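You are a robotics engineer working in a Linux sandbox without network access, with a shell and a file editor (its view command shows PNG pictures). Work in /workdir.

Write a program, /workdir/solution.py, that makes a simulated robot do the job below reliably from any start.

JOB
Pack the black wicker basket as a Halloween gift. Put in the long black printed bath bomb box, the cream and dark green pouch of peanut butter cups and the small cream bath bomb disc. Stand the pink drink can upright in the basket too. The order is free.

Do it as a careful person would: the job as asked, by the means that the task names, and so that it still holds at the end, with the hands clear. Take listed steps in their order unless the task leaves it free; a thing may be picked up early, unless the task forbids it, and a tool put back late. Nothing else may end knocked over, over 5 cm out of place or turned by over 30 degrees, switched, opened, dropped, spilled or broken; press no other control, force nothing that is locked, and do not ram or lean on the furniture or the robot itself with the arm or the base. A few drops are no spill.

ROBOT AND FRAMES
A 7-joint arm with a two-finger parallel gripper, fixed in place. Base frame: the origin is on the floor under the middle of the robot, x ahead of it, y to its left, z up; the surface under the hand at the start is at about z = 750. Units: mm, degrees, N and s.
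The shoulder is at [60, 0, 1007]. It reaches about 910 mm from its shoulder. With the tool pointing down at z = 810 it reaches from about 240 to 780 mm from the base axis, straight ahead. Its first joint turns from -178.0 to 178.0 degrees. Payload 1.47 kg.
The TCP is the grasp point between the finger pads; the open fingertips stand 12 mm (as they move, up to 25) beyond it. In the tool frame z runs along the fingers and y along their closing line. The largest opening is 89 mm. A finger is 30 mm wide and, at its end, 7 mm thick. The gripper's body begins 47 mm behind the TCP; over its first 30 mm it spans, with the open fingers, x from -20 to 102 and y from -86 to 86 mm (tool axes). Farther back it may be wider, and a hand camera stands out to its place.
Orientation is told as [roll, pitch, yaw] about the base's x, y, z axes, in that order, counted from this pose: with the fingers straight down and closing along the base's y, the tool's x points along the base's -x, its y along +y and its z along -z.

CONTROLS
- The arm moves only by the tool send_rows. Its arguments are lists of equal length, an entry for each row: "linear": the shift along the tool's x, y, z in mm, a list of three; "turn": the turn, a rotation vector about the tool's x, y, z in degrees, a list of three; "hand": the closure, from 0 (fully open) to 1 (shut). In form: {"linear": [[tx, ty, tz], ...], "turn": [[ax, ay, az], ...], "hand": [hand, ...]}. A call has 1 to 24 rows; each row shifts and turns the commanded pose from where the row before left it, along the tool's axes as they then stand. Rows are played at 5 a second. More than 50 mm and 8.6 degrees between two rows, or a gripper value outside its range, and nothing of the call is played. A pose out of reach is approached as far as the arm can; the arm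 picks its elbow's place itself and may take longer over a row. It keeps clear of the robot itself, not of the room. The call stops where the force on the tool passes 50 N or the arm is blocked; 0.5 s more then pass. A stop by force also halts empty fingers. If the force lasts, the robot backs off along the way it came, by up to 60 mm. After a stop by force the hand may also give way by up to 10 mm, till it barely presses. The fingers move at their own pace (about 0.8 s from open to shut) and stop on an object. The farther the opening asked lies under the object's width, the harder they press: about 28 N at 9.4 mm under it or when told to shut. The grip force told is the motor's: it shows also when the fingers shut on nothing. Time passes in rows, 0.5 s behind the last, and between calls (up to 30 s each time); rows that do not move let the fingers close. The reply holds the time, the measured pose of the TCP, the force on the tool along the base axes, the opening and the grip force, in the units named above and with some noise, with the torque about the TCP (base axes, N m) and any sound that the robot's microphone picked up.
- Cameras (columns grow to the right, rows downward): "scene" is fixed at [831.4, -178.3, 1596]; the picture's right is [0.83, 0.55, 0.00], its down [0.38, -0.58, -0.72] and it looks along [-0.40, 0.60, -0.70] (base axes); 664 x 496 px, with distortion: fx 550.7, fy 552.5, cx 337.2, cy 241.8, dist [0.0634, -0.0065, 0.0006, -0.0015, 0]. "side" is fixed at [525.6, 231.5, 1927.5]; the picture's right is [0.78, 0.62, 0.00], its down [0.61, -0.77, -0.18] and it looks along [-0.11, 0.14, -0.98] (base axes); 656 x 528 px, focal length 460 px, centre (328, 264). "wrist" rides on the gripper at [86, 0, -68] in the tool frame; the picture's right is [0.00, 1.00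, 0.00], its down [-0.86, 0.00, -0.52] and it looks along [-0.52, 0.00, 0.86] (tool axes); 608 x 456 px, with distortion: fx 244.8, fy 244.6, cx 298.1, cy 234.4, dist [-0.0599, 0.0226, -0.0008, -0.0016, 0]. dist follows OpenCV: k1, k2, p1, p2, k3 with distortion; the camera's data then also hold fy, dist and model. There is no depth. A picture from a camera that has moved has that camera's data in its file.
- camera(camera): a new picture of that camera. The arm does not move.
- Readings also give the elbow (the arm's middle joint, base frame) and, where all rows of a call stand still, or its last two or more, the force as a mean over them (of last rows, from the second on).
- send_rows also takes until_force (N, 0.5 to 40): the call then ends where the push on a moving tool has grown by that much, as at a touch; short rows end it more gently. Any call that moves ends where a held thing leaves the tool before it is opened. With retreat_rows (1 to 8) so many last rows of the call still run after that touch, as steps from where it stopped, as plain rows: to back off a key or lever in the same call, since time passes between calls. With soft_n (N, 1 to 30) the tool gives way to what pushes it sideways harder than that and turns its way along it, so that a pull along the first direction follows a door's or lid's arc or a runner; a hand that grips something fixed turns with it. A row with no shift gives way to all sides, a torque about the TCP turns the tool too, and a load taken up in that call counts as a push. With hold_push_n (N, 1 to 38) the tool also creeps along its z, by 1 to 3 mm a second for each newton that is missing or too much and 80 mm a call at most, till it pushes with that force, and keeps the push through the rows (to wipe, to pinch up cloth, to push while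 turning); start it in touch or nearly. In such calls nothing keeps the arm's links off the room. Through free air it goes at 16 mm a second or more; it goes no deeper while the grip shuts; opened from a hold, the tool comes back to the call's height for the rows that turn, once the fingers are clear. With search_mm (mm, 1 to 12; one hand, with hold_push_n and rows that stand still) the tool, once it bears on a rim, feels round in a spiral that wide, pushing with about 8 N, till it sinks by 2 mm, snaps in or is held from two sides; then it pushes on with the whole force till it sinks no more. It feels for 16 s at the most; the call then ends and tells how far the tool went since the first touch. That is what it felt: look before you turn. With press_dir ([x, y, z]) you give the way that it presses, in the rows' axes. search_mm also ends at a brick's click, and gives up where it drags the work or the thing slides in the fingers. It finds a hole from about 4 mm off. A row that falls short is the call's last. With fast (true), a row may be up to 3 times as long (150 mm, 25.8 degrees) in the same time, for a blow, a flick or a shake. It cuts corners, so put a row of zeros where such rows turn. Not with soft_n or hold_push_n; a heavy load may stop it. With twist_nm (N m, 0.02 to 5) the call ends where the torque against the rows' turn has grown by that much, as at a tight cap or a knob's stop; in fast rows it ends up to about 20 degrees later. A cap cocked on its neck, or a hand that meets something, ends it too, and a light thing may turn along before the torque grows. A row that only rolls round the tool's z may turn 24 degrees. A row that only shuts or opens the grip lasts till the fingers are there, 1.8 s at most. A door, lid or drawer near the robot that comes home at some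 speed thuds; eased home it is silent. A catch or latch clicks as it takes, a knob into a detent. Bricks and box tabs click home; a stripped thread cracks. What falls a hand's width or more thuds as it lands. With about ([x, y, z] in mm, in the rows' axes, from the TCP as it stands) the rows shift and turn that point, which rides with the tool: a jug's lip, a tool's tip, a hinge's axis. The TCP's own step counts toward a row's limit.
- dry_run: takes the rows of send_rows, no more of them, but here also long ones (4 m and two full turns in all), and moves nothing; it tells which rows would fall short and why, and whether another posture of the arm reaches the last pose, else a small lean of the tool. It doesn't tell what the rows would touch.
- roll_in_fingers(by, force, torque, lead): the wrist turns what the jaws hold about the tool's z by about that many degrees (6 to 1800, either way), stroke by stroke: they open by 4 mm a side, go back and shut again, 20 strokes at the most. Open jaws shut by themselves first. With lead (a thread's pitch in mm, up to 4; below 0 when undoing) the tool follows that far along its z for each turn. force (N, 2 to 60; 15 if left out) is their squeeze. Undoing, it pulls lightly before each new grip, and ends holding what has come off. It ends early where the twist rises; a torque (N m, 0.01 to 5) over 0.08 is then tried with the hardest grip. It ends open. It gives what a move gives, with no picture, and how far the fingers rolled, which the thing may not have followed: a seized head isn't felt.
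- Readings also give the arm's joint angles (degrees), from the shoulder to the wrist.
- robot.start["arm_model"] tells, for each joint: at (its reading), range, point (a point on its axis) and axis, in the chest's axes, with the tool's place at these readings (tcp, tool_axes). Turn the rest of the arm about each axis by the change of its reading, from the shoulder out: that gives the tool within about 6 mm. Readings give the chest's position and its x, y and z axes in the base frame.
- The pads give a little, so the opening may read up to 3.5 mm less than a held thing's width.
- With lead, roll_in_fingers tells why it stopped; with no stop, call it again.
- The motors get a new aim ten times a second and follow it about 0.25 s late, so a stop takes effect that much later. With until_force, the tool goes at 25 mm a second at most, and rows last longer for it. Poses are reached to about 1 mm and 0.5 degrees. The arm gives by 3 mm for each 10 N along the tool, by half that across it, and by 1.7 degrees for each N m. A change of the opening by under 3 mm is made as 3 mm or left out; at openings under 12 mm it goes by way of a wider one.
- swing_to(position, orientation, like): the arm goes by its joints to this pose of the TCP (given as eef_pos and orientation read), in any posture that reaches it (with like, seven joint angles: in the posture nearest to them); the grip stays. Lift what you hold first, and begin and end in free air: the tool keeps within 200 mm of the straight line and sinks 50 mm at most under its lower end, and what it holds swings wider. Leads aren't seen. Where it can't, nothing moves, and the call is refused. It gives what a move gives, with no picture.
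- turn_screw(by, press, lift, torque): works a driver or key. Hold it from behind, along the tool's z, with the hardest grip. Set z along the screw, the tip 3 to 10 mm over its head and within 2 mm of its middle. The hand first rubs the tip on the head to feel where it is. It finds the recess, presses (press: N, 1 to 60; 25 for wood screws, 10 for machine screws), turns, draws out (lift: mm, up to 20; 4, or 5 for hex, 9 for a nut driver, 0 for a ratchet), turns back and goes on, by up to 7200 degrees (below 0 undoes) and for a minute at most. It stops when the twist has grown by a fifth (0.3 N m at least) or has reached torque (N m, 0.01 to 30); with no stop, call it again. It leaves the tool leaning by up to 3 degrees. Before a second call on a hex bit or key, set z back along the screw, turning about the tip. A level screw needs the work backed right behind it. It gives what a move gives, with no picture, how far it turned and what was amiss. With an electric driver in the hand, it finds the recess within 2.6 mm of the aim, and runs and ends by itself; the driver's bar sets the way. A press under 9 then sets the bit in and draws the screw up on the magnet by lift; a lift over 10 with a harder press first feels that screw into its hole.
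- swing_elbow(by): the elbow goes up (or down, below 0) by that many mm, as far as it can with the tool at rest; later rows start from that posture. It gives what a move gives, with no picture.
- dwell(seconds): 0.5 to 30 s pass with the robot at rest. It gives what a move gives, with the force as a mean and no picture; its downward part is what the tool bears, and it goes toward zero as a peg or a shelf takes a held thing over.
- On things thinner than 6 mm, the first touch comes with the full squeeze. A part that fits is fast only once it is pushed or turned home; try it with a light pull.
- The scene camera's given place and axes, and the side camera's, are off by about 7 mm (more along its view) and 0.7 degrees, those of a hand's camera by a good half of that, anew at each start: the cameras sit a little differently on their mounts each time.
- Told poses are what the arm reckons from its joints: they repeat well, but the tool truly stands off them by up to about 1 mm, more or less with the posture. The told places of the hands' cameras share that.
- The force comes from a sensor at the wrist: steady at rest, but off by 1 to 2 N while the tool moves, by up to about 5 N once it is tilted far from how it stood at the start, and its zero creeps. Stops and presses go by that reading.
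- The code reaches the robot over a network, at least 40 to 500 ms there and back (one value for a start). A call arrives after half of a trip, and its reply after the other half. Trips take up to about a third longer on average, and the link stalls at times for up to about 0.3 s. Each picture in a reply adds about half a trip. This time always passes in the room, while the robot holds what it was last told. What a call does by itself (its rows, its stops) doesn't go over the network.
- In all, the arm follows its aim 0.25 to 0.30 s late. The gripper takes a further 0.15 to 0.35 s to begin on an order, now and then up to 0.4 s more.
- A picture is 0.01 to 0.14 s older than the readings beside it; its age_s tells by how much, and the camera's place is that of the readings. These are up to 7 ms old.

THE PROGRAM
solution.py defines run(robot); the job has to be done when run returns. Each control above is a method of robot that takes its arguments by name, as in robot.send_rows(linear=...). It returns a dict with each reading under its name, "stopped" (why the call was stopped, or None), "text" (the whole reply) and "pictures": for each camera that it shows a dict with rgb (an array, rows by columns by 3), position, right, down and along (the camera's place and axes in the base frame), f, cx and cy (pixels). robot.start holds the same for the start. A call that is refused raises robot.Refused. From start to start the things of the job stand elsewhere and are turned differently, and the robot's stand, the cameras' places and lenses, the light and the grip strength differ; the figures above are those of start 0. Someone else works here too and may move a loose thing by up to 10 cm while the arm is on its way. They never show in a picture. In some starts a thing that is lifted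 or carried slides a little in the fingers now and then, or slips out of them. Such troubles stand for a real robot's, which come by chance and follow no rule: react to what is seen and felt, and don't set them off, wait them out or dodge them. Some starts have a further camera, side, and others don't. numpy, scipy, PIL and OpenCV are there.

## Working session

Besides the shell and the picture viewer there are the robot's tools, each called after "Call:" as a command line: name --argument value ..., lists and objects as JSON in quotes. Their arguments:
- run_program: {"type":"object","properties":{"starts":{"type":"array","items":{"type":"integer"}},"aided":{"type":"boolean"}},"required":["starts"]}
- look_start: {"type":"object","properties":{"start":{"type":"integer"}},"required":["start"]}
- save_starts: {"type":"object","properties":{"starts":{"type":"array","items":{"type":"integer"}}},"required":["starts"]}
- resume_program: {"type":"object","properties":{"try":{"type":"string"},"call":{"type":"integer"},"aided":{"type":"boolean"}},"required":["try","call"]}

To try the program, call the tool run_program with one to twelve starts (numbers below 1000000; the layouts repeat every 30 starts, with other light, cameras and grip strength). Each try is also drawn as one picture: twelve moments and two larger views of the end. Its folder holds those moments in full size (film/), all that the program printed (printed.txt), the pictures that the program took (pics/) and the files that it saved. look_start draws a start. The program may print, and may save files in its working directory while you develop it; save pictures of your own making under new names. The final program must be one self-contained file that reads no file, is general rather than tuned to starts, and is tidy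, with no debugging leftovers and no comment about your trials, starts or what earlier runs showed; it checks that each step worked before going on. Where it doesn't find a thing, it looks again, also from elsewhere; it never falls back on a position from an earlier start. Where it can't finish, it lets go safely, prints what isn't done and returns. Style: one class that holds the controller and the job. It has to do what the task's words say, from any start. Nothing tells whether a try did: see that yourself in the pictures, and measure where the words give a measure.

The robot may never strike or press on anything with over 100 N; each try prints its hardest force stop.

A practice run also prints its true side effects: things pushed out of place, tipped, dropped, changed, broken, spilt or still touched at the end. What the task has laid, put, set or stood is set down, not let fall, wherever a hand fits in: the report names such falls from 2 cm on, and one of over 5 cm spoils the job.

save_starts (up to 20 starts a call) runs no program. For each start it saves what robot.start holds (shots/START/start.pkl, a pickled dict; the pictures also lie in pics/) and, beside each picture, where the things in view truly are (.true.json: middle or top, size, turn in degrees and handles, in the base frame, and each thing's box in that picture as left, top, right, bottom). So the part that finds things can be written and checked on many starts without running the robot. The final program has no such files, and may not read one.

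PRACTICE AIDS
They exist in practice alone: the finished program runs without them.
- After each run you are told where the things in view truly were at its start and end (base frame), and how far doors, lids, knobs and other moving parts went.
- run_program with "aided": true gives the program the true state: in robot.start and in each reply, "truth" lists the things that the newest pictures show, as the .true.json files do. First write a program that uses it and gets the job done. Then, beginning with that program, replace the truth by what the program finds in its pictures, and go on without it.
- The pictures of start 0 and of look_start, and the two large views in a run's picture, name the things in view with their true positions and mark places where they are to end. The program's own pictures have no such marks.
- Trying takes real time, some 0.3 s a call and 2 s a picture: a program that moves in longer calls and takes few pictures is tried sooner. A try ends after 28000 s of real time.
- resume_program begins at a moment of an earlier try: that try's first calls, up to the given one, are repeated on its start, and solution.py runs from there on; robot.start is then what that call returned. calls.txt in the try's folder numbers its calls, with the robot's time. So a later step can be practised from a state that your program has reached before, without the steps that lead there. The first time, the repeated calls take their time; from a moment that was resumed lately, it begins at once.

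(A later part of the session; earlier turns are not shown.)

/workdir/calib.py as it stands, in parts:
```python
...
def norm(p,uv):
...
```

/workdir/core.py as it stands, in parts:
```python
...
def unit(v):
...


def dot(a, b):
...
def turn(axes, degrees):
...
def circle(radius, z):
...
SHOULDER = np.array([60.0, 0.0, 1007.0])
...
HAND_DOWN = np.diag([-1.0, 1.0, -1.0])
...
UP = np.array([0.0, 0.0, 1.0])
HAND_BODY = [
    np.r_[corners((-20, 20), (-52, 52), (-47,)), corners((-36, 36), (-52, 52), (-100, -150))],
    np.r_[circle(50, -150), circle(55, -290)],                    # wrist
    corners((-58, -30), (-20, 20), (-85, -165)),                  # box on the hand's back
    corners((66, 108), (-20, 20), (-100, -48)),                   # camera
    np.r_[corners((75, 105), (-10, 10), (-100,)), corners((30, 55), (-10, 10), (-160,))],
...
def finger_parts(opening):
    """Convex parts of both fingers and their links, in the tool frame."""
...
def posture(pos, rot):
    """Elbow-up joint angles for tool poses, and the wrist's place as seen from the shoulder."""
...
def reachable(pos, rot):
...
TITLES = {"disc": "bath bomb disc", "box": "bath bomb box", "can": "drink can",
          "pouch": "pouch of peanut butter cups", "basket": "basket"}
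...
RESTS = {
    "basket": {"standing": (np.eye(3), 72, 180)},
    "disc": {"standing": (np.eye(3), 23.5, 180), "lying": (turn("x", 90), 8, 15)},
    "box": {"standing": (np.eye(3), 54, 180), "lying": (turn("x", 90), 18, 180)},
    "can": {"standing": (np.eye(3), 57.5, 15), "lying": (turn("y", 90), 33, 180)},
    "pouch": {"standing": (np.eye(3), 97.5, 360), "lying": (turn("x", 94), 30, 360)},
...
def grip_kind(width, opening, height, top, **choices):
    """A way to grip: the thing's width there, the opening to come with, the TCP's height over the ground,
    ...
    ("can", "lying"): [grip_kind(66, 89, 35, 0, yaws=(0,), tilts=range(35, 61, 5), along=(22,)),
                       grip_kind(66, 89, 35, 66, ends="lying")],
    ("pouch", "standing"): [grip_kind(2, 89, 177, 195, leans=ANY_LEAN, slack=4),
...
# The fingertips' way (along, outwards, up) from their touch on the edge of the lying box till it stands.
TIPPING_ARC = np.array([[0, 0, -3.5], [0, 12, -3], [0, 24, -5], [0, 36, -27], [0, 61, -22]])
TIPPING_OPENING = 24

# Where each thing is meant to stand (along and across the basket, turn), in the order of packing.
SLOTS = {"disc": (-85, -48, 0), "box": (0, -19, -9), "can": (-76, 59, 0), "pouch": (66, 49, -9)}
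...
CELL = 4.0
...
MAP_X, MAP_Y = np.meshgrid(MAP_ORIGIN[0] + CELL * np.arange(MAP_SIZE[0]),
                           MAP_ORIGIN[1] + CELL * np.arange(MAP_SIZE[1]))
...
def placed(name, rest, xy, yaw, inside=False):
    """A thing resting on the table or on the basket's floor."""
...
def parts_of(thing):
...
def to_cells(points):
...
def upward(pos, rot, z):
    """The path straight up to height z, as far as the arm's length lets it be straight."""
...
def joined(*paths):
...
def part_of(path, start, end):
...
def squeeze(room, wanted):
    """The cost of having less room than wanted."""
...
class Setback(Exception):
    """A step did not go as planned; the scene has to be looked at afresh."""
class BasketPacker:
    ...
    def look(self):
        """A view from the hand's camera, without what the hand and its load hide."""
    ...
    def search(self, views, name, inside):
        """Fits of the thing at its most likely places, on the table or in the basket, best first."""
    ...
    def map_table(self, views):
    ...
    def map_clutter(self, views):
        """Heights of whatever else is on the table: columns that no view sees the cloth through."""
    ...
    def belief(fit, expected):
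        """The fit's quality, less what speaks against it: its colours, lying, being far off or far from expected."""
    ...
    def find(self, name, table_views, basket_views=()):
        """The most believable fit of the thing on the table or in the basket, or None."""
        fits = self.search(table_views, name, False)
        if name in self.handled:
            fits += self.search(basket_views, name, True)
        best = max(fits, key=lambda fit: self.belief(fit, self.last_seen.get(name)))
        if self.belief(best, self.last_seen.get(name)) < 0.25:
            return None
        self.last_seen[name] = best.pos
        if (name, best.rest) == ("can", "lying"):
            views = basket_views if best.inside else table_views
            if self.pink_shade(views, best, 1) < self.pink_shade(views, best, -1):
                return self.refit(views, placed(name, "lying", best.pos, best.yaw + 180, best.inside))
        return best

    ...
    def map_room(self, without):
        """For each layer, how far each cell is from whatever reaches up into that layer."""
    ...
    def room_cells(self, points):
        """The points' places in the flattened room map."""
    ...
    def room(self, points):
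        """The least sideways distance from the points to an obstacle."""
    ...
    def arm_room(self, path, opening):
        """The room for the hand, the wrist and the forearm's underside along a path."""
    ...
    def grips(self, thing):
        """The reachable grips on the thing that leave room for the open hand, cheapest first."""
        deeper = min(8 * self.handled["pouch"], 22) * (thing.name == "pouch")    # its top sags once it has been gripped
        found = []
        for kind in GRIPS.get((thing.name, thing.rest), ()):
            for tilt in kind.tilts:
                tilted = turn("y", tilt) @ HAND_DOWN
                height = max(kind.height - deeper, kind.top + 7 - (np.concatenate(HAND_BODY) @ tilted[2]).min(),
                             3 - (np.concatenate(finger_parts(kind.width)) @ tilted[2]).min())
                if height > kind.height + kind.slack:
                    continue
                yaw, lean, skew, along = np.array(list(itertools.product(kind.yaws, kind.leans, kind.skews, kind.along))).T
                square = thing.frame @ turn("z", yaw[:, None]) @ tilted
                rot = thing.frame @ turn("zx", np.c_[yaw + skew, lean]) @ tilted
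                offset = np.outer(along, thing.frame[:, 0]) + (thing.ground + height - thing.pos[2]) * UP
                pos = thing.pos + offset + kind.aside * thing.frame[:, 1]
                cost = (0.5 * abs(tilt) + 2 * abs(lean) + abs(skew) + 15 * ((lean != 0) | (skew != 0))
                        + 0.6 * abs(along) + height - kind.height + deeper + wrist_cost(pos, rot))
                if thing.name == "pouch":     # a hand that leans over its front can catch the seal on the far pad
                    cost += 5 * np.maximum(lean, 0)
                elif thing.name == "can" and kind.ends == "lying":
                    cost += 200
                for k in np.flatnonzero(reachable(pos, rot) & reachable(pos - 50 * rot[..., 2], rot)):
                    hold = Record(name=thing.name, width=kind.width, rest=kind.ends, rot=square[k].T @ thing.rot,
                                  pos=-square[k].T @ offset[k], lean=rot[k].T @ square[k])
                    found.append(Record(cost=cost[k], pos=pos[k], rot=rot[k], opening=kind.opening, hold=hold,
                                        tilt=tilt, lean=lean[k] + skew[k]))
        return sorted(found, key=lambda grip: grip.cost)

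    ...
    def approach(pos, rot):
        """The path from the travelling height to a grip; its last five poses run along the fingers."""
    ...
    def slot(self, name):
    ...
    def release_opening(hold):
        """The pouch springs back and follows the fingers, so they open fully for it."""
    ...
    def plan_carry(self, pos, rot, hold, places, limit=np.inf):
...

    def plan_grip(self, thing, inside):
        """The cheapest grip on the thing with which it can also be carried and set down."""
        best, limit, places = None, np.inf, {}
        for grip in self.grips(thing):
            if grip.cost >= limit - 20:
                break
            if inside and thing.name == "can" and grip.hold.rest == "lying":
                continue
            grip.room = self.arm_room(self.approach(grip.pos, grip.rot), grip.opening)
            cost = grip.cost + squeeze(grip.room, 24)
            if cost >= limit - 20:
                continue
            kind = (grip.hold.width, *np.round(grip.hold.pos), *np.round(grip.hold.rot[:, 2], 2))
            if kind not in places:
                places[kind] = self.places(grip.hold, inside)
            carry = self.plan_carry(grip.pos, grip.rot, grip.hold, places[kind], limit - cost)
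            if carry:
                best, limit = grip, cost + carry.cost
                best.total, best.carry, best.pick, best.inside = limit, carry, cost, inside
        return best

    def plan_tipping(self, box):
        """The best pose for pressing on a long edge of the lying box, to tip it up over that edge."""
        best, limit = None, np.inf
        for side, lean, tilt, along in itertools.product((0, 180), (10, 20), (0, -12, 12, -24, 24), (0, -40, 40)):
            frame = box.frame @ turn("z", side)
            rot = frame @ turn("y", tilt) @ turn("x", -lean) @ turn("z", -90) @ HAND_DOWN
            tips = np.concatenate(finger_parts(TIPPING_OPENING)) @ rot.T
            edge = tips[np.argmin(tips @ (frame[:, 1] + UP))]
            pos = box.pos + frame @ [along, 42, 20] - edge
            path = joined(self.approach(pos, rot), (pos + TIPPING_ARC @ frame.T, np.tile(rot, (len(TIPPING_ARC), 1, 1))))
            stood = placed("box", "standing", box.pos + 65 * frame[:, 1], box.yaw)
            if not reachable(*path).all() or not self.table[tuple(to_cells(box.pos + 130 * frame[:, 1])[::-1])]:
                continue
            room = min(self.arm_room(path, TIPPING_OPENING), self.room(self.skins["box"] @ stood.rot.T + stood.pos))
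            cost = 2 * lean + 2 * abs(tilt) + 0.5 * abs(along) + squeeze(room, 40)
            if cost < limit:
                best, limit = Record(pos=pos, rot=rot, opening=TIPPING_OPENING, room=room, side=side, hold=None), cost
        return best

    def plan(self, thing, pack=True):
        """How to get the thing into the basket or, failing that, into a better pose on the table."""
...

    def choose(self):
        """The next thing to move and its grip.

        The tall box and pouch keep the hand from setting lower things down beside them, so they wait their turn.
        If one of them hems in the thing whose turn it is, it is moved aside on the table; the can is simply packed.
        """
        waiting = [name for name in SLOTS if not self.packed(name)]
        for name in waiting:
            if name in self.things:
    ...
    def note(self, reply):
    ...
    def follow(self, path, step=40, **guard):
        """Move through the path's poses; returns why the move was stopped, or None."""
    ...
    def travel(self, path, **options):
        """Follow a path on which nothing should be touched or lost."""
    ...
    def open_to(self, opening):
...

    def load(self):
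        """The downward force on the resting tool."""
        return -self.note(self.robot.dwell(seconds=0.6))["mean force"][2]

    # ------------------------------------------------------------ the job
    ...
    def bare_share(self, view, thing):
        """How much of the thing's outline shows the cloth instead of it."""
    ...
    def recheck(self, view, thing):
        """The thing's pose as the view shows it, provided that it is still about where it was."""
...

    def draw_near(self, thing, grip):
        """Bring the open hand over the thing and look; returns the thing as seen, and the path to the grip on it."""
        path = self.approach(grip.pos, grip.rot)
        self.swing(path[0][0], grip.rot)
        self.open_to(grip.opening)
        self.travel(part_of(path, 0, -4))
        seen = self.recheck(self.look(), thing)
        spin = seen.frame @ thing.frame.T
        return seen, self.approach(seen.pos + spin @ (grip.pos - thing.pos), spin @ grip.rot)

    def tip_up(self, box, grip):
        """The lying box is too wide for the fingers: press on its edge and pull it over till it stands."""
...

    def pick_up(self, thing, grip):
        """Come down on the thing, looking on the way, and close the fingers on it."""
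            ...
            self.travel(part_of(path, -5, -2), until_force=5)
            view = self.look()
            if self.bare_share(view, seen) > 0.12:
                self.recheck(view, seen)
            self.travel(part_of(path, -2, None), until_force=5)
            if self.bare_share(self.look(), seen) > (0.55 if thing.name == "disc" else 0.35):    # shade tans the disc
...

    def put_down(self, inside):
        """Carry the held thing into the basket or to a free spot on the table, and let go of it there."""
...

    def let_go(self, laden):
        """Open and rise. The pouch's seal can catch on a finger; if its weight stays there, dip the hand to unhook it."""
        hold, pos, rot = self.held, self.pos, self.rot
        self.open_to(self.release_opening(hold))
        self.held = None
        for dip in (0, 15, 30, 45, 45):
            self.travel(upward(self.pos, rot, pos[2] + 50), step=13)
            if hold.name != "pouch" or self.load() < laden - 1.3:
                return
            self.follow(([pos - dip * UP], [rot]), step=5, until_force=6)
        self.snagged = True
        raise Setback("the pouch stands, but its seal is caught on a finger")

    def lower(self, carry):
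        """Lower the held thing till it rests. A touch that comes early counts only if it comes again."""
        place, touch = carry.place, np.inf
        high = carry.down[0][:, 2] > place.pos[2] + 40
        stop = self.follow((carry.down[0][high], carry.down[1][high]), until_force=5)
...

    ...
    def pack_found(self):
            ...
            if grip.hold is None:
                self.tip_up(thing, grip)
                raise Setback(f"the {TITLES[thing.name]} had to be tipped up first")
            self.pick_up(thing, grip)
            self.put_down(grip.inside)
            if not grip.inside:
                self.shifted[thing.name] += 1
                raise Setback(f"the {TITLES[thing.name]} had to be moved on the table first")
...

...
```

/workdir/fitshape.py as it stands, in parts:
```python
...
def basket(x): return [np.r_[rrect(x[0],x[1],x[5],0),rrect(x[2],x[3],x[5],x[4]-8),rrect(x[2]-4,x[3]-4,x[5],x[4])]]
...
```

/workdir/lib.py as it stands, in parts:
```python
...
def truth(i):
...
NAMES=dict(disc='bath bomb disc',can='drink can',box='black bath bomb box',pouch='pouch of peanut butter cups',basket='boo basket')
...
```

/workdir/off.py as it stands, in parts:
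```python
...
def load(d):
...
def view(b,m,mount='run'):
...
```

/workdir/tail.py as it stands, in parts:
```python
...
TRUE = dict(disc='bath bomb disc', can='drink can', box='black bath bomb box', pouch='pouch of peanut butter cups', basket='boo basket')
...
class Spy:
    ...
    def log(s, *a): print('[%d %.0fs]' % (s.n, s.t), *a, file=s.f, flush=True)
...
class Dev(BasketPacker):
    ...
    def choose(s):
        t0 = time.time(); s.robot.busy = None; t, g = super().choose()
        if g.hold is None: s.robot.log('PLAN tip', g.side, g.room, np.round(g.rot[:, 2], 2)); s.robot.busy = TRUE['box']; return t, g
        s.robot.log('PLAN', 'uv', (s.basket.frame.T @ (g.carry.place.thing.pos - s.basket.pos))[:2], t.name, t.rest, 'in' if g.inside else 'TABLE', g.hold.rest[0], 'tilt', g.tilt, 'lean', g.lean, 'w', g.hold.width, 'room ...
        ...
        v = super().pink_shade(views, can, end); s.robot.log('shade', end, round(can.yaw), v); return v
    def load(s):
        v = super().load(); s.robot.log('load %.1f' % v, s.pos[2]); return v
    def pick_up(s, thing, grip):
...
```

View /workdir/v/a.png

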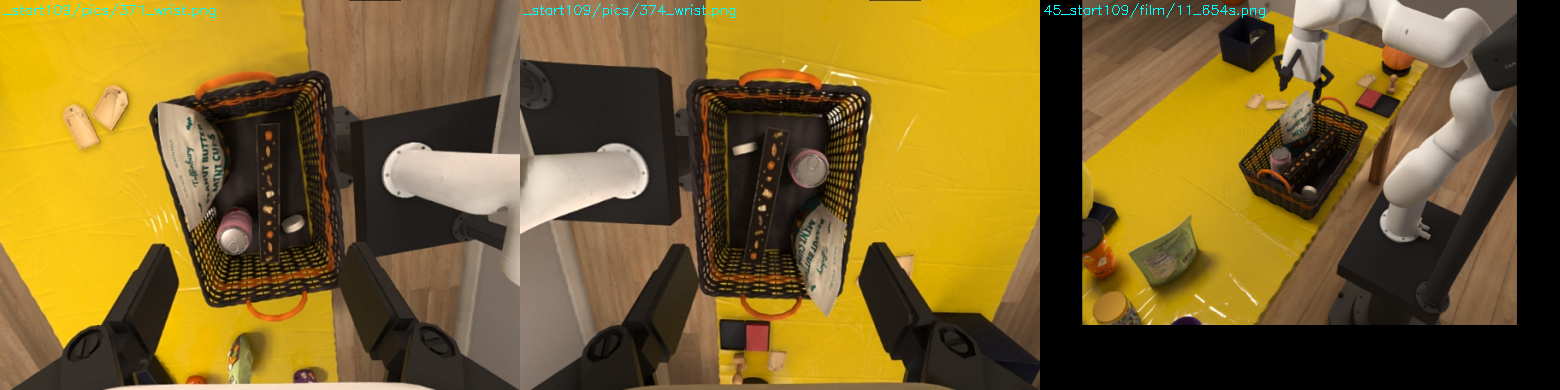

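```bash
cd /workdir; cat > st.py <<'EOF'
from off import *
import os
def state(run, call):
    """The planner's state after the survey that ends at this log call (things from the program's own finds)."""
    f='cache/%s_%d.pkl'%(run,call); b,M=load('runs/'+run); k=max(i for i,m in enumerate(M) if m['n']<=call); b.mount=M[-1]['mount']
    b.M=M; b.k=k; b.truth=M[k]['truth']
    if not os.path.exists(f):
        V=[view(b,m) for m in M[k-11:k-1]]; B=[view(b,m) for m in M[k-1:k+1]]
        b.map_table(V); b.basket=M[k]['basket']; b.things={n:t for n,t in M[k]['things'].items() if t.inside}
        for n in SLOTS:
            if n not in b.things:
                b.last_seen[n]=np.array(b.truth[NAMES[n]]['centre']); t=b.find(n,V)
                if t: b.things[n]=t
        b.map_clutter(V); pickle.dump((b.table,b.clutter,b.basket,b.things,b.last_seen),open(f,'wb'))
    b.table,b.clutter,b.basket,b.things,b.last_seen=pickle.load(open(f,'rb')); return b
def top(b,extra=()):
    im=np.full(MAP_X.shape+(3,),60,np.uint8); im[b.table]=(60,200,230); c=b.clutter>0; im[c]=np.clip(255-(b.clutter[c]-750),0,255)[:,None]*[1,.3,.3]
    for t in [b.basket,*b.things.values(),*extra]:
        cv2.polylines(im,[cv2.convexHull(to_cells(np.concatenate(parts_of(t))))],True,(0,0,0) if t.name=='basket' else (0,0,255),1)
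    cv2.circle(im,tuple(map(int,to_cells(SHOULDER))),3,(255,255,255),-1)
    for r in (720,850): cv2.circle(im,tuple(map(int,to_cells(SHOULDER))),int(r/CELL),(255,255,255),1)
    return im[::-1][40:-40,100:]
EOF
cat > t_tip.py <<'EOF'
from st import *
ims=[]
for run,call in [('045_start100',91),('045_start102',90),('045_start103',90),('045_start106',93)]:
    b=state(run,call); box=b.things['box']; b.map_room('box'); ims.append(top(b)); print(run,box.pos,box.yaw,b.basket.frame.T@(box.pos-b.basket.pos))
    for side in (0,180):
        o=[]
        for lean,tilt in itertools.product((0,10,20),(0,-24,24)):
            frame=box.frame@turn('z',side); rot=frame@turn('y',tilt)@turn('x',-lean)@turn('z',-90)@HAND_DOWN
            tips=np.concatenate(finger_parts(TIPPING_OPENING))@rot.T; edge=tips[np.argmin(tips@(frame[:,1]+UP))]; pos=box.pos+frame@[0,42,20]-edge
            path=joined(b.approach(pos,rot),(pos+TIPPING_ARC@frame.T,np.tile(rot,(len(TIPPING_ARC),1,1))))
            stood=placed('box','standing',box.pos+65*frame[:,1],box.yaw)
            J,W=posture(*path)
            o.append('l%d t%d %s s%.0f j7 %.0f r%.0f'%(lean,tilt,'ok' if reachable(*path).all() else 'NO',np.linalg.norm(W,axis=1).max(),J[-1,6],b.arm_room(path,24)))
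        print('  side',side,'out·radial %.2f'%dot(frame[:,1],unit((box.pos-SHOULDER)*[1,1,0])),'stood',b.room(b.skins['box']@stood.rot.T+stood.pos),' | '.join(o))
cv2.imwrite('v/a.png',np.concatenate(ims,1))
EOF
python t_tip.py; cat exp_box.py | head -60
```

```text
045_start100 [680.54   3.98 768.  ] 69.54285714285714 [-123.36  266.97  -54.  ]
  side 0 out·radial -0.93 stood 10.0 l0 t0 ok s619 j7 -153 r0 | l0 t-24 NO s570 j7 167 r0 | l0 t24 ok s640 j7 -133 r0 | l10 t0 ok s564 j7 -143 r0 | l10 t-24 NO s513 j7 164 r0 | l10 t24 ok s613 j7 -124 r0 | l20 t0 ok s511 j7 -126 r0 | l20 t-24 NO s457 j7 -114 r0 | l20 t24 ok s560 j7 -112 r0
  side 180 out·radial 0.93 stood 98.0 l0 t0 NO s653 j7 17 r98 | l0 t-24 NO s691 j7 26 r98 | l0 t24 ok s640 j7 1 r98 | l10 t0 NO s698 j7 15 r98 | l10 t-24 NO s736 j7 25 r98 | l10 t24 NO s681 j7 4 r98 | l20 t0 NO s746 j7 15 r86 | l20 t-24 NO s780 j7 25 r58 | l20 t24 NO s729 j7 4 r98
045_start102 [519.24 570.74 768.  ] 148.6357142857143 [-206.59  257.15  -54.  ]
  side 0 out·radial -0.99 stood 37.0 l0 t0 NO s640 j7 172 r0 | l0 t-24 NO s640 j7 150 r0 | l0 t24 NO s640 j7 -163 r0 | l10 t0 NO s640 j7 170 r0 | l10 t-24 NO s640 j7 143 r0 | l10 t24 NO s627 j7 -156 r0 | l20 t0 NO s580 j7 164 r0 | l20 t-24 ok s604 j7 132 r0 | l20 t24 NO s567 j7 -148 r0
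  side 180 out·radial 0.99 stood 98.0 l0 t0 NO s776 j7 -7 r43 | l0 t-24 NO s769 j7 4 r53 | l0 t24 NO s790 j7 -16 r26 | l10 t0 NO s824 j7 -7 r14 | l10 t-24 NO s817 j7 4 r34 | l10 t24 NO s838 j7 -15 r0 | l20 t0 NO s872 j7 -6 r0 | l20 t-24 NO s866 j7 5 r0 | l20 t24 NO s885 j7 -15 r0
045_start103 [774.9  -53.28 768.  ] 124.09285714285713 [-20.48 260.8  -54.  ]
  side 0 out·radial -0.78 stood 0.0 l0 t0 ok s640 j7 136 r0 | l0 t-24 NO s668 j7 126 r0 | l0 t24 NO s616 j7 165 r0 | l10 t0 ok s640 j7 125 r0 | l10 t-24 ok s640 j7 120 r0 | l10 t24 ok s568 j7 158 r0 | l20 t0 ok s605 j7 109 r0 | l20 t-24 ok s640 j7 112 r0 | l20 t24 ok s524 j7 128 r0
  side 180 out·radial 0.78 stood 94.0 l0 t0 NO s748 j7 -34 r62 | l0 t-24 NO s691 j7 -21 r94 | l0 t24 NO s795 j7 -39 r10 | l10 t0 NO s784 j7 -32 r42 | l10 t-24 NO s733 j7 -19 r74 | l10 t24 NO s834 j7 -39 r0 | l20 t0 NO s825 j7 -30 r0 | l20 t-24 NO s778 j7 -17 r46 | l20 t24 NO s871 j7 -38 r0
045_start106 [615.26 422.59 768.  ] 128.63333333333333 [ 67.09 270.13 -54.  ]
  side 0 out·radial -1.00 stood 34.0 l0 t0 NO s640 j7 180 r0 | l0 t-24 NO s640 j7 153 r0 | l0 t24 NO s640 j7 -155 r0 | l10 t0 NO s613 j7 179 r0 | l10 t-24 NO s620 j7 145 r0 | l10 t24 NO s613 j7 -147 r0 | l20 t0 NO s552 j7 179 r0 | l20 t-24 ok s560 j7 134 r0 | l20 t24 NO s553 j7 -137 r0
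  side 180 out·radial 1.00 stood 6.0 l0 t0 NO s741 j7 -2 r62 | l0 t-24 NO s744 j7 9 r69 | l0 t24 NO s748 j7 -11 r60 | l10 t0 NO s789 j7 -2 r57 | l10 t-24 NO s792 j7 9 r59 | l10 t24 NO s796 j7 -11 r48 | l20 t0 NO s837 j7 -2 r12 | l20 t-24 NO s840 j7 9 r12 | l20 t24 NO s844 j7 -11 r3

def run(robot):
    spy = Spy(robot); d = Dev(spy); T = spy.th; N = spy.busy = TRUE['box']
    d.clutter = np.zeros(MAP_X.shape, np.float32); d.mount = np.zeros(6); opn = lambda o: BasketPacker.open_to(d, o)
    def go(pos, rot, **k): return d.follow(([pos], [rot]), **k)
    def st(*a): spy.log('RES', *a, 'box', T[N]['centre'], T[N].get('yaw'), T[N].get('tilt'), 'f', d.reply['force'])
    def frame():
        t = T[N]; F = turn('z', t['yaw']); c = np.array(t['centre'], float)
        if F[1, 1] < 0: F = F @ turn('z', 180)
        return c * [1, 1, 0] + TABLE_Z * UP, F          # y away from the robot
    def hand(F, lean):   # lean>0: the hand leans to the near side
        opts = [F @ turn('x', lean) @ turn('z', y) @ HAND_DOWN for y in (0, 180)]
        return min(opts, key=lambda r: abs(posture(frame()[0] + 40 * UP, r)[0][6]))
    def rel(*steps, **k): d.note(spy.send_rows(linear=[(d.rot.T @ x).tolist() for x in steps], turn=[[0, 0, 0]] * len(steps), hand=[d.closure] * len(steps), **k))
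    WAYS = dict(
        slowarc=[(0, -3.5), (6, -3), (13, -3), (20, -3.5), (26, -5.5), (31, -9), (34, -13), (36, -18), (37, -23), (37, -27)],
        fastarc=[(0, -3.5), (12, -3), (24, -5), (37, -27)],
        slowjam=[(0, -4), (8, -4), (16, -5), (21, -8), (24, -15), (24, -21), (24, -27)],
        fastjam=[(0, -4), (10, -4), (20, -5), (26, -27)])
    def setup(S, L, flip):
        c, F = frame(); F = F @ turn('z', flip); r = F @ turn('x', -L) @ turn('z', 270) @ HAND_DOWN
        return c, F, r, c + F @ [0, 54 - S, 36 + S * np.sin(np.radians(L))] - r @ np.array([-15, 0, 23.9])
    try:
        opn(40)
        for name in WAYS:
          for S in (6, 10, 14, 18):
            c, F, r, p = setup(S, 10, 180)
            if T[N]['centre'][2] > 790:
                p = c + F @ [0, 50, 115]; go(d.pos * [1, 1, 0] + 865 * UP, r); go(p, r); go(p + F @ [0, -70, 0], r, step=8); c, F, r, p = setup(S, 10, 180)
            if abs(c[1] - 140) > 35:    # drag it back
                q = c + 58 * UP; go(d.pos * [1, 1, 0] + 830 * UP, r); go(q + 10 * UP, r); go(q - 5 * UP, r, step=2, until_force=5); e = np.array([700, 140, 0]) - c * [1, 1, 0]; rel(-3 * UP, *[e / 6] * 6, 20 * UP); c, F, r, p = setup(S, 10, 180)
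            go(d.pos * [1, 1, 0] + 830 * UP, r); go(p + 6 * UP, r); go(p - 6 * UP, r, step=1, until_force=5); c0 = T[N]['centre']
            way = np.array([(0, 0)] + WAYS[name]); rel(*np.diff(np.outer(way[:, 0], F[:, 1]) + np.outer(way[:, 1], UP), axis=0))
            go(d.pos + F @ [0, 25, 5], r, step=5); st(name, S, 'from', c0)
    except Exception: spy.log(traceback.format_exc())
```

View /workdir/v/a.png

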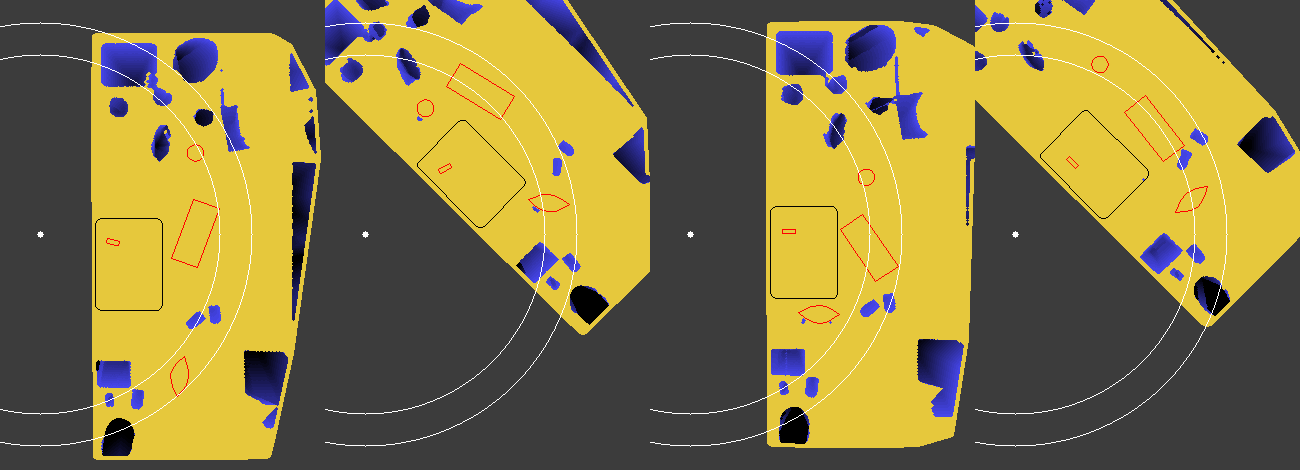

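```bash
cd /workdir; python - <<'EOF'
s=open('core.py').read()
def rep(a,b,n=1):
    global s
    assert s.count(a)==n,(a,s.count(a)); s=s.replace(a,b)
a=s.index('    def let_go(self, laden):'); b=s.index('    def lower(self, carry):')
s=s[:a]+'''    def let_go(self, laden):
        """Open and rise. The pouch's seal can catch on a finger: then its weight stays there, and the hand dips."""
        hold, pos, rot = self.held, self.pos, self.rot
        self.open_to(self.release_opening(hold))
        self.held = None
        for dip in (0, 15, 30, 45, 45):
            for rise in (18, 36, 54) if hold.name == "pouch" else (50,):
                self.travel(upward(self.pos, rot, pos[2] + rise), step=13)
                if hold.name == "pouch" and all(self.load(wait) > max(laden - 1.3, 0.9) for wait in (0.6, 3, 0.6)):
                    break
            else:
                return
            self.follow(([pos - dip * UP], [rot]), step=5, until_force=6)
        self.snagged = True
        raise Setback("the pouch stands, but its seal is caught on a finger")

'''+s[b:]
rep('''    def load(self):
        """The downward force on the resting tool."""
        return -self.note(self.robot.dwell(seconds=0.6))["mean force"][2]
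''','''    def load(self, seconds=0.6):
        """The downward force on the resting tool."""
        return -self.note(self.robot.dwell(seconds=seconds))["mean force"][2]
''')
# table first
rep('''        fits = self.search(table_views, name, False)
        if name in self.handled:
            fits += self.search(basket_views, name, True)
        best = max(fits, key=lambda fit: self.belief(fit, self.last_seen.get(name)))
        if self.belief(best, self.last_seen.get(name)) < 0.25:
            return None
''','''        def belief(fit):
            return self.belief(fit, self.last_seen.get(name))

        best = max(self.search(table_views, name, False), key=belief)
        if name in self.handled and belief(best) < 0.4:    # the weave makes fits in the basket less sure
            best = max([best] + self.search(basket_views, name, True), key=belief)
        if belief(best) < 0.25:
            return None
''')
# lying can leans
rep('''grip_kind(66, 89, 35, 66, ends="lying")],''','''grip_kind(66, 80, 35, 66, leans=range(-30, 31, 10), along=(0, -20, 20), ends="lying")],''')
rep('''                height = max(kind.height - deeper, kind.top + 7 - (np.concatenate(HAND_BODY) @ tilted[2]).min(),
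                             3 - (np.concatenate(finger_parts(kind.width)) @ tilted[2]).min())
                if height > kind.height + kind.slack:
                    continue
''','')
rep('''                offset = np.outer(along, thing.frame[:, 0]) + (thing.ground + height - thing.pos[2]) * UP
''','''                height = max(kind.height - deeper, kind.top + 7 - (np.concatenate(HAND_BODY) @ tilted[2]).min())
                height = np.maximum(height, 3 - (fingers @ rot[:, 2].T).min(axis=0))
                offset = np.outer(along, thing.frame[:, 0]) + np.outer(thing.ground + height - thing.pos[2], UP)
''')
rep('''            for tilt in kind.tilts:
                tilted''','''            fingers = np.concatenate(finger_parts(kind.width) + finger_parts(kind.opening))
            for tilt in kind.tilts:
                tilted''')
rep('''                for k in np.flatnonzero(reachable(pos, rot) & reachable(pos - 50 * rot[..., 2], rot)):
''','''                usable = (height <= kind.height + kind.slack) & reachable(pos, rot) & reachable(pos - 50 * rot[..., 2], rot)
                for k in np.flatnonzero(usable):
''')
open('core.py','w').write(s)
t=open('tail.py').read()
t=t.replace("def load(s):\n        v = super().load();","def load(s, *a):\n        v = super().load(*a);")
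open('tail.py','w').write(t)
EOF
cat > t_can2.py <<'EOF'
from st import *
b=state('045_start102',133); print({n:(t.rest,t.pos) for n,t in b.things.items()})
t0=time.time(); g=b.plan(b.things['can']); print(g and (g.inside,g.tilt,g.lean,g.room,g.total),time.time()-t0)
rng=np.random.default_rng(int(sys.argv[1])); b=state(sys.argv[2],90); b.things.pop('can'); b.things['box']=b.slot('box')
for k in range(14):
    yaw=rng.uniform(0,360); gap=rng.uniform(0,50)
    u,v=[(-1,rng.uniform(-1,1)),(-rng.uniform(.3,1),1)][k%2]; c=placed('can','lying',(0,0),yaw); ext=(parts_of(c)[0]*[1,1,0])
    uv=np.array([u*170,v*120,0.]); ax=k%2; uv[ax]=np.sign(uv[ax])*((168,118)[ax]+np.abs(ext[:,ax]).max()+gap)
    can=placed('can','lying',b.basket.pos+b.basket.frame@uv,b.basket.yaw+yaw); b.things['can']=can; b.last_seen['can']=can.pos
    t0=time.time(); g=b.plan(can); print(np.round(uv[:2]),'yaw %.0f gap %.0f'%(yaw,gap),g and (g.inside,g.hold.rest,g.tilt,int(g.lean),g.room,round(g.total)),'%.0fs'%(time.time()-t0),flush=True)
EOF
python t_can2.py 0 045_start103 > /tmp/a.txt & python t_can2.py 1 045_start102 | tail -n +3; wait; cat /tmp/a.txt
```

```text
[-275.  -85.] yaw 184 gap 48 (False, 'standing', 35, 0, 34.0, 127) 3s
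[-100.  203.] yaw 112 gap 21 (False, 'lying', 5, 0, 12.0, 567) 15s
[-232.   61.] yaw 198 gap 1 None 16s
[-105.  221.] yaw 119 gap 39 (False, 'lying', 0, 0, 40.0, 336) 7s
[-247.  -71.] yaw 48 gap 20 None 33s
[-168.  190.] yaw 270 gap 14 None 13s
[-267.   10.] yaw 346 gap 36 (False, 'lying', -5, 0, 20.0, 373) 13s
[-65. 230.] yaw 58 gap 48 (False, 'lying', 0, 0, 31.0, 293) 5s
[-267.   27.] yaw 224 gap 39 (False, 'standing', 50, 0, 23.0, 137) 5s
[-58. 189.] yaw 14 gap 26 None 2s
[-268.   22.] yaw 231 gap 43 (False, 'standing', 35, 0, 14.0, 197) 5s
[-141.  206.] yaw 302 gap 25 (False, 'lying', 5, 0, 14.0, 462) 13s
[-265.   44.] yaw 53 gap 41 (False, 'lying', 10, 0, 14.0, 393) 29s
[-61. 221.] yaw 69 gap 40 (False, 'lying', 0, 0, 20.0, 311) 4s
{'disc': ('standing', array([386.97, 260.34, 779.5 ])), 'box': ('lying', array([519.44, 571.93, 768.  ])), 'can': ('lying', array([421.22, 528.71, 783.  ])), 'pouch': ('standing', array([790.83, 122.1 , 847.5 ]))}
None 1.9683856964111328
[-239. -110.] yaw 229 gap 13 (False, 'standing', 40, 0, 18.0, 268) 6s
[-138.  227.] yaw 293 gap 46 (False, 'lying', 0, 0, 30.0, 266) 4s
[-277.   76.] yaw 196 gap 47 (False, 'lying', 0, 0, 28.0, 254) 3s
[-72. 181.] yaw 309 gap 2 None 6s
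[-253.  -48.] yaw 311 gap 27 (False, 'lying', -5, 20, 22.0, 384) 15s
[-128.  166.] yaw 10 gap 6 None 2s
[-248.  119.] yaw 222 gap 19 (False, 'standing', 40, 0, 26.0, 166) 4s
[-97. 214.] yaw 247 gap 33 (False, 'lying', 5, 0, 26.0, 327) 8s
[-262.    6.] yaw 49 gap 36 (False, 'lying', -5, 0, 18.0, 335) 20s
[-94. 200.] yaw 175 gap 44 None 2s
[-248.   23.] yaw 206 gap 16 None 31s
[-125.  220.] yaw 141 gap 45 (False, 'lying', -5, 0, 14.0, 321) 6s
[-273.   69.] yaw 30 gap 42 (False, 'lying', 0, 0, 26.0, 255) 3s
[-69. 180.] yaw 316 gap 3 None 4s
```

```bash
cd /workdir; python - <<'EOF'
s=open('core.py').read()
def rep(a,b,n=1):
    global s
    assert s.count(a)==n,(a,s.count(a)); s=s.replace(a,b)
rep('''TIPPING_ARC = np.array([[0, 0, -3.5], [0, 12, -3], [0, 24, -5], [0, 36, -27], [0, 61, -22]])
TIPPING_OPENING = 24
''','''TIPPING_STROKE = np.r_[[[0, 0, -3.5], [0, 12, -3], [0, 24, -5]], np.linspace([0, 36, -27], [0, 61, -22], 7)]
PRESSING_OPENING = 24
''')
a=s.index('    def plan_tipping(self, box):'); b=s.index('    def choose(self):')
s=s[:a]+'''    def press(self, spot, rot, side, stroke):
        """Pressing on a spot with the fingertips' edge on that side, then a stroke from there; None if out of reach."""
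        tips = np.concatenate(finger_parts(PRESSING_OPENING)) @ rot.T
        heights = tips @ (UP + side)
        pos = spot - tips[heights < heights.min() + 2].mean(axis=0)
        path = pos + stroke, np.tile(rot, (len(stroke), 1, 1))
        if not reachable(*path).all():
            return None
        path = joined(self.approach(pos, rot), path)
        room = self.arm_room(path, PRESSING_OPENING) * reachable(*path).all()
        return Record(pos=pos, rot=rot, opening=PRESSING_OPENING, stroke=stroke, room=room, hold=None)

    def on_table(self, points):
        return self.table[tuple(to_cells(points).T[::-1])].all()

    def plan_tipping(self, box):
        """The lying box is too wide for the fingers: the best way to press on a long edge and pull it upright."""
        best = Record(total=np.inf)
        for frame in (box.frame, box.frame @ turn("z", 180)):
            stood = placed("box", "standing", box.pos + 65 * frame[:, 1], box.yaw, box.inside)
            room = self.room(self.skins["box"] @ stood.rot.T + stood.pos)
            if room < 1 or not self.on_table(box.pos + 130 * frame[:, 1]):
                continue
            for lean, tilt, along in itertools.product((10, 20), (0, -12, 12, -24, 24), (0, -40, 40)):
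                rot = frame @ turn("y", tilt) @ turn("x", -lean) @ turn("z", -90) @ HAND_DOWN
                cost = 2 * lean + 2 * abs(tilt) + 0.5 * abs(along)
                move = cost < best.total and self.press(box.pos + frame @ [along, 42, 20], rot, frame[:, 1],
                                                        TIPPING_STROKE @ frame.T)
                if move:
                    move.total = cost + squeeze(min(move.room, room), 40)
                    best = min(best, move, key=lambda move: move.total)
        return best

    def plan_drag(self, thing):
        """The best way to slide the lying box or can, by pressing on it, to where the hand has room for it."""
        def crowding(shift):
            points = self.skins[thing.name] @ thing.rot.T + thing.pos + shift
            return np.maximum(10.0 - self.room_map.ravel()[self.room_cells(points)], 0).sum()

        def prospect(shift):
            moved = placed(thing.name, "lying", thing.pos + shift, thing.yaw)
            if thing.name == "box":
                return self.plan_tipping(moved).total + (0 if self.on_table(parts_of(moved)[0]) else np.inf)
            return min([np.inf] + [grip.cost + squeeze(self.grip_room(grip), 40) for grip in self.grips(moved)[:30]])

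        goals = []
        for heading in range(0, 360, 180 if thing.name == "can" else 20):    # sideways, the can would roll
            for length in range(20, 261, 20):
                shift = thing.frame @ turn("z", heading) @ [length, 0, 0]
                if crowding(shift) > 1.2 * crowding(0) or not self.on_table(thing.pos + shift * (1 + 80 / length)):
                    break
                if length % 40 == 0:
                    goals.append((0.3 * length + prospect(shift), shift))
        best, top = Record(total=np.inf), RESTS[thing.name]["lying"][1] + 2
        for cost, shift in sorted(goals, key=lambda goal: goal[0]):
            stroke = np.linspace(0, shift, int(np.linalg.norm(shift) / 10) + 1) - 2 * UP
            for tilt, yaw, along in itertools.product((0, 15, 30), range(0, 360, 30), (0, -30, 30)):
                rot, own = thing.frame @ turn("yz", [tilt, yaw]) @ HAND_DOWN, cost + tilt + 0.5 * abs(along)
                move = own < best.total and self.press(thing.pos + thing.frame @ [along, 0, top], rot, 0, stroke)
                if move:
                    move.total = own + squeeze(move.room, 24)
                    best = min(best, move, key=lambda move: move.total)
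        return best

    def plan(self, thing, pack=True):
        """How to get the thing into the basket or, where that is too hard, into a better pose on the table."""
        self.map_room(thing.name)
        may_shift = self.shifted[thing.name] < 5
        if (thing.name, thing.rest) == ("box", "lying"):
            moves = [self.plan_tipping(thing)]
        else:
            moves = [self.plan_grip(thing, inside=True)] if pack else []
            if may_shift and (not pack or moves[0].total > 200):
                moves.append(self.plan_grip(thing, inside=False))
        if (may_shift and thing.name in ("box", "can") and thing.rest == "lying" and not thing.inside
                and all(move.total == np.inf or move.room < 8 for move in moves)):
            moves.append(self.plan_drag(thing))
        for detour in moves[pack:]:
            detour.total += 60
        best = min(moves, key=lambda move: move.total, default=Record(total=np.inf))
        return best if best.total < np.inf else None

'''+s[b:]
a=s.index('    def plan_grip(self, thing, inside):'); b=s.index('    def press(self')
s=s[:a]+'''    def grip_room(self, grip):
        return self.arm_room(self.approach(grip.pos, grip.rot), grip.opening)

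    def plan_grip(self, thing, inside):
        """The cheapest grip on the thing with which it can also be carried and set down."""
        best, places = Record(total=np.inf), {}
        for grip in self.grips(thing):
            if grip.cost >= best.total - 20:
                break
            if inside and thing.name == "can" and grip.hold.rest == "lying":
                continue
            grip.room = self.grip_room(grip)
            cost = grip.cost + squeeze(grip.room, 24)
            if cost >= best.total - 20:
                continue
            kind = (grip.hold.width, *np.round(grip.hold.pos), *np.round(grip.hold.rot[:, 2], 2))
            if kind not in places:
                places[kind] = self.places(grip.hold, inside)
            carry = self.plan_carry(grip.pos, grip.rot, grip.hold, places[kind], best.total - cost)
            if carry:
                best, grip.total, grip.inside = grip, cost + carry.cost, inside
                grip.carry = carry
        return best

'''+s[b:]
a=s.index('    def tip_up(self, box, grip):'); b=s.index('    def pick_up(self')
s=s[:a]+'''    def press_and_pull(self, thing, move):
        """Come down on the lying thing till the fingertips touch it, and make the planned stroke."""
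        thing, path = self.draw_near(thing, move)
        pos, rot = path[0][-1], path[1][-1]
        self.travel(joined(part_of(path, -5, -1), ([pos + 8 * UP], [rot])), until_force=5)
        self.check_in_place(thing)
        self.idle_looks = 0
        if self.follow(([pos - 8 * UP], [rot]), step=1, until_force=5):
            self.follow((self.pos + move.stroke, [rot] * len(move.stroke)))

'''+s[b:]
rep('''            view = self.look()
            if self.bare_share(view, seen) > 0.12:
                self.recheck(view, seen)
''','''            self.check_in_place(seen)
''')
rep('''    def draw_near(self''','''    def check_in_place(self, thing):
        view = self.look()
        if self.bare_share(view, thing) > 0.12:
            self.recheck(view, thing)

    def draw_near(self''')
rep('''                self.tip_up(thing, grip)
                raise Setback(f"the {TITLES[thing.name]} had to be tipped up first")
            self.pick_up(thing, grip)
            self.put_down(grip.inside)
            if not grip.inside:
''','''                self.press_and_pull(thing, grip)
            else:
                self.pick_up(thing, grip)
                self.put_down(grip.inside)
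            if grip.hold is None or not grip.inside:
''')
open('core.py','w').write(s)
t=open('tail.py').read()
t=t.replace("s.robot.log('PLAN tip', g.side, g.room, np.round(g.rot[:, 2], 2)); s.robot.busy = TRUE['box']","s.robot.log('PLAN press', t.name, g.stroke[-1], g.room, 'cost %.0f' % g.total, np.round(g.rot[:, 2], 1), '%.0fs' % (time.time() - t0)); s.robot.busy = TRUE[t.name]")
open('tail.py','w').write(t)
c=open('t_can2.py').read()
c=c.replace("g and (g.inside,g.tilt,g.lean,g.room,g.total)","D(g)").replace("g and (g.inside,g.hold.rest,g.tilt,int(g.lean),g.room,round(g.total))","D(g)").replace("from st import *","from st import *\nD=lambda g:g and ((g.inside,g.hold.rest,g.tilt,int(g.lean),g.room,int(g.total)) if g.hold else ('press',np.round(g.stroke[-1]),g.room,int(g.total),np.round(g.rot[:,2],1)))")
open('t_can2.py','w').write(c)
EOF
cat > t_tip.py <<'EOF'
from st import *
D=lambda g:g and ((g.inside,g.hold.rest,g.tilt,int(g.lean),g.room,int(g.total)) if g.hold else ('press',np.round(g.stroke[-1]),g.room,int(g.total),np.round(g.rot[:,2],1)))
for run,call in [('045_start100',91),('045_start102',90),('045_start103',90),('045_start106',93)]:
    b=state(run,call); t0=time.time(); g=b.plan(b.things['box']); print(run,D(g),'%.0fs'%(time.time()-t0),flush=True)
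EOF
python t_can2.py 0 045_start103 > /tmp/a.txt & python t_tip.py; wait; cat /tmp/a.txt
```

```text
045_start100 ('press', array([78., 91., -2.]), np.float64(74.0), 116, array([ 0.,  0., -1.])) 5s
045_start102 None 9s
045_start103 ('press', array([110.,  49.,  -2.]), np.float64(6.0), 303, array([ 0.5,  0. , -0.9])) 8s
045_start106 None 7s
{'disc': ('standing', array([386.97, 260.34, 779.5 ])), 'box': ('lying', array([519.44, 571.93, 768.  ])), 'can': ('lying', array([421.22, 528.71, 783.  ])), 'pouch': ('standing', array([790.83, 122.1 , 847.5 ]))}
('press', array([-116.,   31.,   -2.]), np.float64(26.0), 189, array([ 0.,  0., -1.])) 3.5957565307617188
[-239. -110.] yaw 229 gap 13 (False, 'standing', 40, 0, 18.0, 328) 6s
[-138.  227.] yaw 293 gap 46 (False, 'lying', 0, 0, 30.0, 326) 3s
[-277.   76.] yaw 196 gap 47 (False, 'lying', 0, 0, 28.0, 314) 4s
[-72. 181.] yaw 309 gap 2 ('press', array([125.,  99.,  -2.]), np.float64(10.0), 241, array([ 0.3,  0. , -1. ])) 8s
[-253.  -48.] yaw 311 gap 27 (False, 'lying', -5, 20, 22.0, 444) 16s
[-128.  166.] yaw 10 gap 6 None 8s
[-248.  119.] yaw 222 gap 19 (False, 'standing', 40, 0, 26.0, 226) 5s
[-97. 214.] yaw 247 gap 33 (False, 'lying', 5, 0, 26.0, 387) 7s
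[-262.    6.] yaw 49 gap 36 (False, 'lying', -5, 0, 18.0, 395) 20s
[-94. 200.] yaw 175 gap 44 ('press', array([ 15., 159.,  -2.]), np.float64(34.0), 314, array([ 0.,  0., -1.])) 4s
[-248.   23.] yaw 206 gap 16 ('press', array([-17.,  36.,  -2.]), np.float64(30.0), 130, array([ 0.,  0., -1.])) 31s
[-125.  220.] yaw 141 gap 45 (False, 'lying', -5, 0, 14.0, 381) 8s
[-273.   69.] yaw 30 gap 42 (False, 'lying', 0, 0, 26.0, 314) 3s
[-69. 180.] yaw 316 gap 3 ('press', array([56., 57., -2.]), np.float64(26.0), 321, array([ 0.2,  0.1, -1. ])) 6s
```

```bash
cd /workdir; python -c "
import pickle; s=pickle.load(open('shots/0/start.pkl','rb')); print([j['range'] for j in s['arm_model']['joints']] if 'joints' in s['arm_model'] else s['arm_model'])" | cut -c1-400
cat > t_tip2.py <<'EOF'
from st import *
for run,call in [('045_start102',90),('045_start103',90),('045_start106',93)]:
    b=state(run,call); box=b.things['box']; b.map_room('box'); print(run)
    F=b.basket.frame
    for dv in (120,80,40,0,-80,-160):
        o=''
        for du in range(-320,321,80):
            m=placed('box','lying',box.pos+F@[du,dv,0],box.yaw); r=b.room(b.skins['box']@m.rot.T+m.pos)
            o+='%9s'%('x' if r<1 else '%.0f'%b.plan_tipping(m).total)
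        print('%5d'%dv,o,flush=True)
EOF
python t_tip2.py; grep -h RES runs/01[6-9]_start10/log.txt runs/02[0-3]_start10/log.txt | wc -l; for r in 016 017 018 019 020 021 022 023; do echo $r; grep -h RES runs/${r}_start10/log.txt | head -3 | cut -c1-150; done
```

```text
{'at': [46.07, -3.35, 0.81, 86.74, 0.03, 96.7, -133.14], 'range': [[-175.0, 175.0], [-116.0, 118.0], [-175.0, 175.0], [-3.0, 181.0], [-175.0, 175.0], [-95.0, 178.0], [-175.0, 175.0]], 'point': [[60.0, 0.0, 0.0], [60.0, 0.0, 0.0], [48.1, -12.3, 292.5], [83.9, 25.9, 295.6], [310.3, 267.8, 412.0], [310.3, 267.8, 412.0], [362.2, 323.1, 314.9]], 'axis': [[0.0, 0.0, 1.0], [-0.7202, 0.6938, 0.0], [-0.040
045_start102
  120         x        x        x      inf      inf      inf      inf        x        x
   80         x        x      inf      inf      inf      inf      inf      inf        x
   40         x        x      inf      inf      inf      inf      inf      inf        x
    0         x        x      inf      inf      inf      inf      inf      inf        x
  -80         x        x        x      inf        x        x        x        x        x
 -160         x        x        x        x        x        x        x        x        x
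045_start103
  120       inf        x      103      109      109      inf        x        x        x
   80       inf        x        x      148      223        x        x        x        x
   40         x        x        x      inf      inf        x        x        x        x
    0         x        x        x      inf      inf        x        x        x        x
  -80         x        x        x        x        x        x        x        x        x
 -160         x        x        x        x        x        x        x        x        x
045_start106
  120       inf      inf      inf      inf        x        x        x        x      inf
   80         x        x      inf      inf        x        x        x        x      inf
   40         x        x      inf      inf        x        x        x        x        x
    0         x        x      inf      inf      inf        x        x        x        x
  -80         x        x        x        x        x        x        x        x        x
 -160         x        x        x        x        x        x        x        x        x
131
016
[17 27s] RES knocked box [693.0, 114.0, 768.0] -175.0 90 tcp [697.8  65.9 890.7] open 0.0 f [-0.1, 0.1, 0.3]
[21 35s] RES at 45 36.76955262170048 box [693.0, 114.0, 768.0] -175.0 90 tcp [697.7  57.2 787. ] open 44.4 f [-0.1, -0.1, 0.5]
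[22 37s] RES closed box [694.0, 121.0, 768.0] -174.0 90 tcp [700.8  53.4 800. ] open 7.2 f [-1.1, -4.5, 16.1]
017
[4 35s] RES at 45 box [693.0, 116.0, 768.0] -175.0 90 tcp [696.   85.  800.6] open 88.8 f [0.6, 0.0, 0.5]
[5 37s] RES 1 box [692.0, 122.0, 768.0] -175.0 90 tcp [694.7  91.6 808.3] open 88.8 f [0.1, 0.0, 0.2]
[6 38s] RES 2 box [692.0, 130.0, 768.0] -175.0 90 tcp [694.9  99.5 814.5] open 88.8 f [0.1, -0.2, 0.3]
018
[6 39s] RES touch [-0.1  0.4 -7. ] box [700.0, 179.0, 768.0] -168.0 90 tcp [698.7  48.  800.2] open 39.6 f [0.1, -0.2, 0.3]
[7 40s] RES 15 box [700.0, 179.0, 768.0] -168.0 90 tcp [699.8  38.5 800. ] open 39.6 f [0.0, 0.0, 0.1]
[8 42s] RES 30 box [700.0, 179.0, 768.0] -168.0 90 tcp [700.2  28.6 798. ] open 39.6 f [-0.2, -0.1, 0.2]
019
[5 34s] RES over box [700.0, 179.0, 768.0] -168.0 90 tcp [698.5  47.4 813. ] open 39.6 f [0.1, 0.2, 0.3]
[9 38s] RES over box [700.0, 179.0, 768.0] -168.0 90 tcp [714.3 113.7 813.6] open 39.6 f [0.1, 0.0, 0.8]
[11 42s] RES touch [ 0.6 -0.2  1. ] box [700.0, 179.0, 768.0] -168.0 90 tcp [714.5 113.6 808.2] open 39.6 f [-0.2, 0.0, 0.8]
020
[2 39s] RES over box [700.0, 179.0, 768.0] -168.0 90 tcp [713.7 113.7 813.2] open 39.6 f [0.1, -0.1, 0.3]
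[4 43s] RES touch [ 0.5 -0.1  0.8] box [700.0, 179.0, 768.0] -168.0 90 tcp [714.4 113.7 808. ] open 39.6 f [-0.3, 0.0, 1.2]
[5 44s] RES pressed box [700.0, 179.0, 768.0] -168.0 90 tcp [714.6 113.7 807.8] open 39.6 f [-0.1, -0.5, 4.0]
021
[2 42s] RES touch 8 10 [ 0.3  0.  -6.2] box [700.0, 179.0, 768.0] -168.0 90 tcp [713.8 115.5 802.1] open 88.8 f [0.4, 0.1, 0.3]
[3 44s] RES [ 4. -4.] box [700.0, 179.0, 768.0] -168.0 90 tcp [713.8 111.6 798.7] open 88.8 f [0.1, 0.1, 0.6]
[4 45s] RES [16. -5.] box [700.0, 179.0, 768.0] -168.0 90 tcp [716.4  99.5 796.9] open 88.8 f [0.1, -0.1, -0.1]
022
[3 42s] RES touch 8 10 [0.8 0.3 0.6] box [700.0, 179.0, 768.0] -168.0 90 f [0.0, 0.1, 1.5]
[4 43s] RES [ 4. -4.] box [701.0, 177.0, 773.0] -168.0 85 f [-1.1, 0.2, 5.5]
[5 45s] RES [16. -5.] box [703.0, 166.0, 790.0] -168.0 64 f [-0.6, -0.3, 4.6]
023
[10 54s] RES slowarc 6 from [703.0, 143.0, 768.0] box [704.0, 137.0, 768.0] -174.0 90 f [0.1, 0.7, 0.1]
[15 62s] RES slowarc 10 from [704.0, 137.0, 768.0] box [706.0, 145.0, 768.0] -176.0 90 f [-0.1, 0.0, -0.1]
[20 72s] RES slowarc 14 from [706.0, 145.0, 768.0] box [705.0, 155.0, 768.0] -176.0 90 f [0.1, 0.3, 0.1]
```

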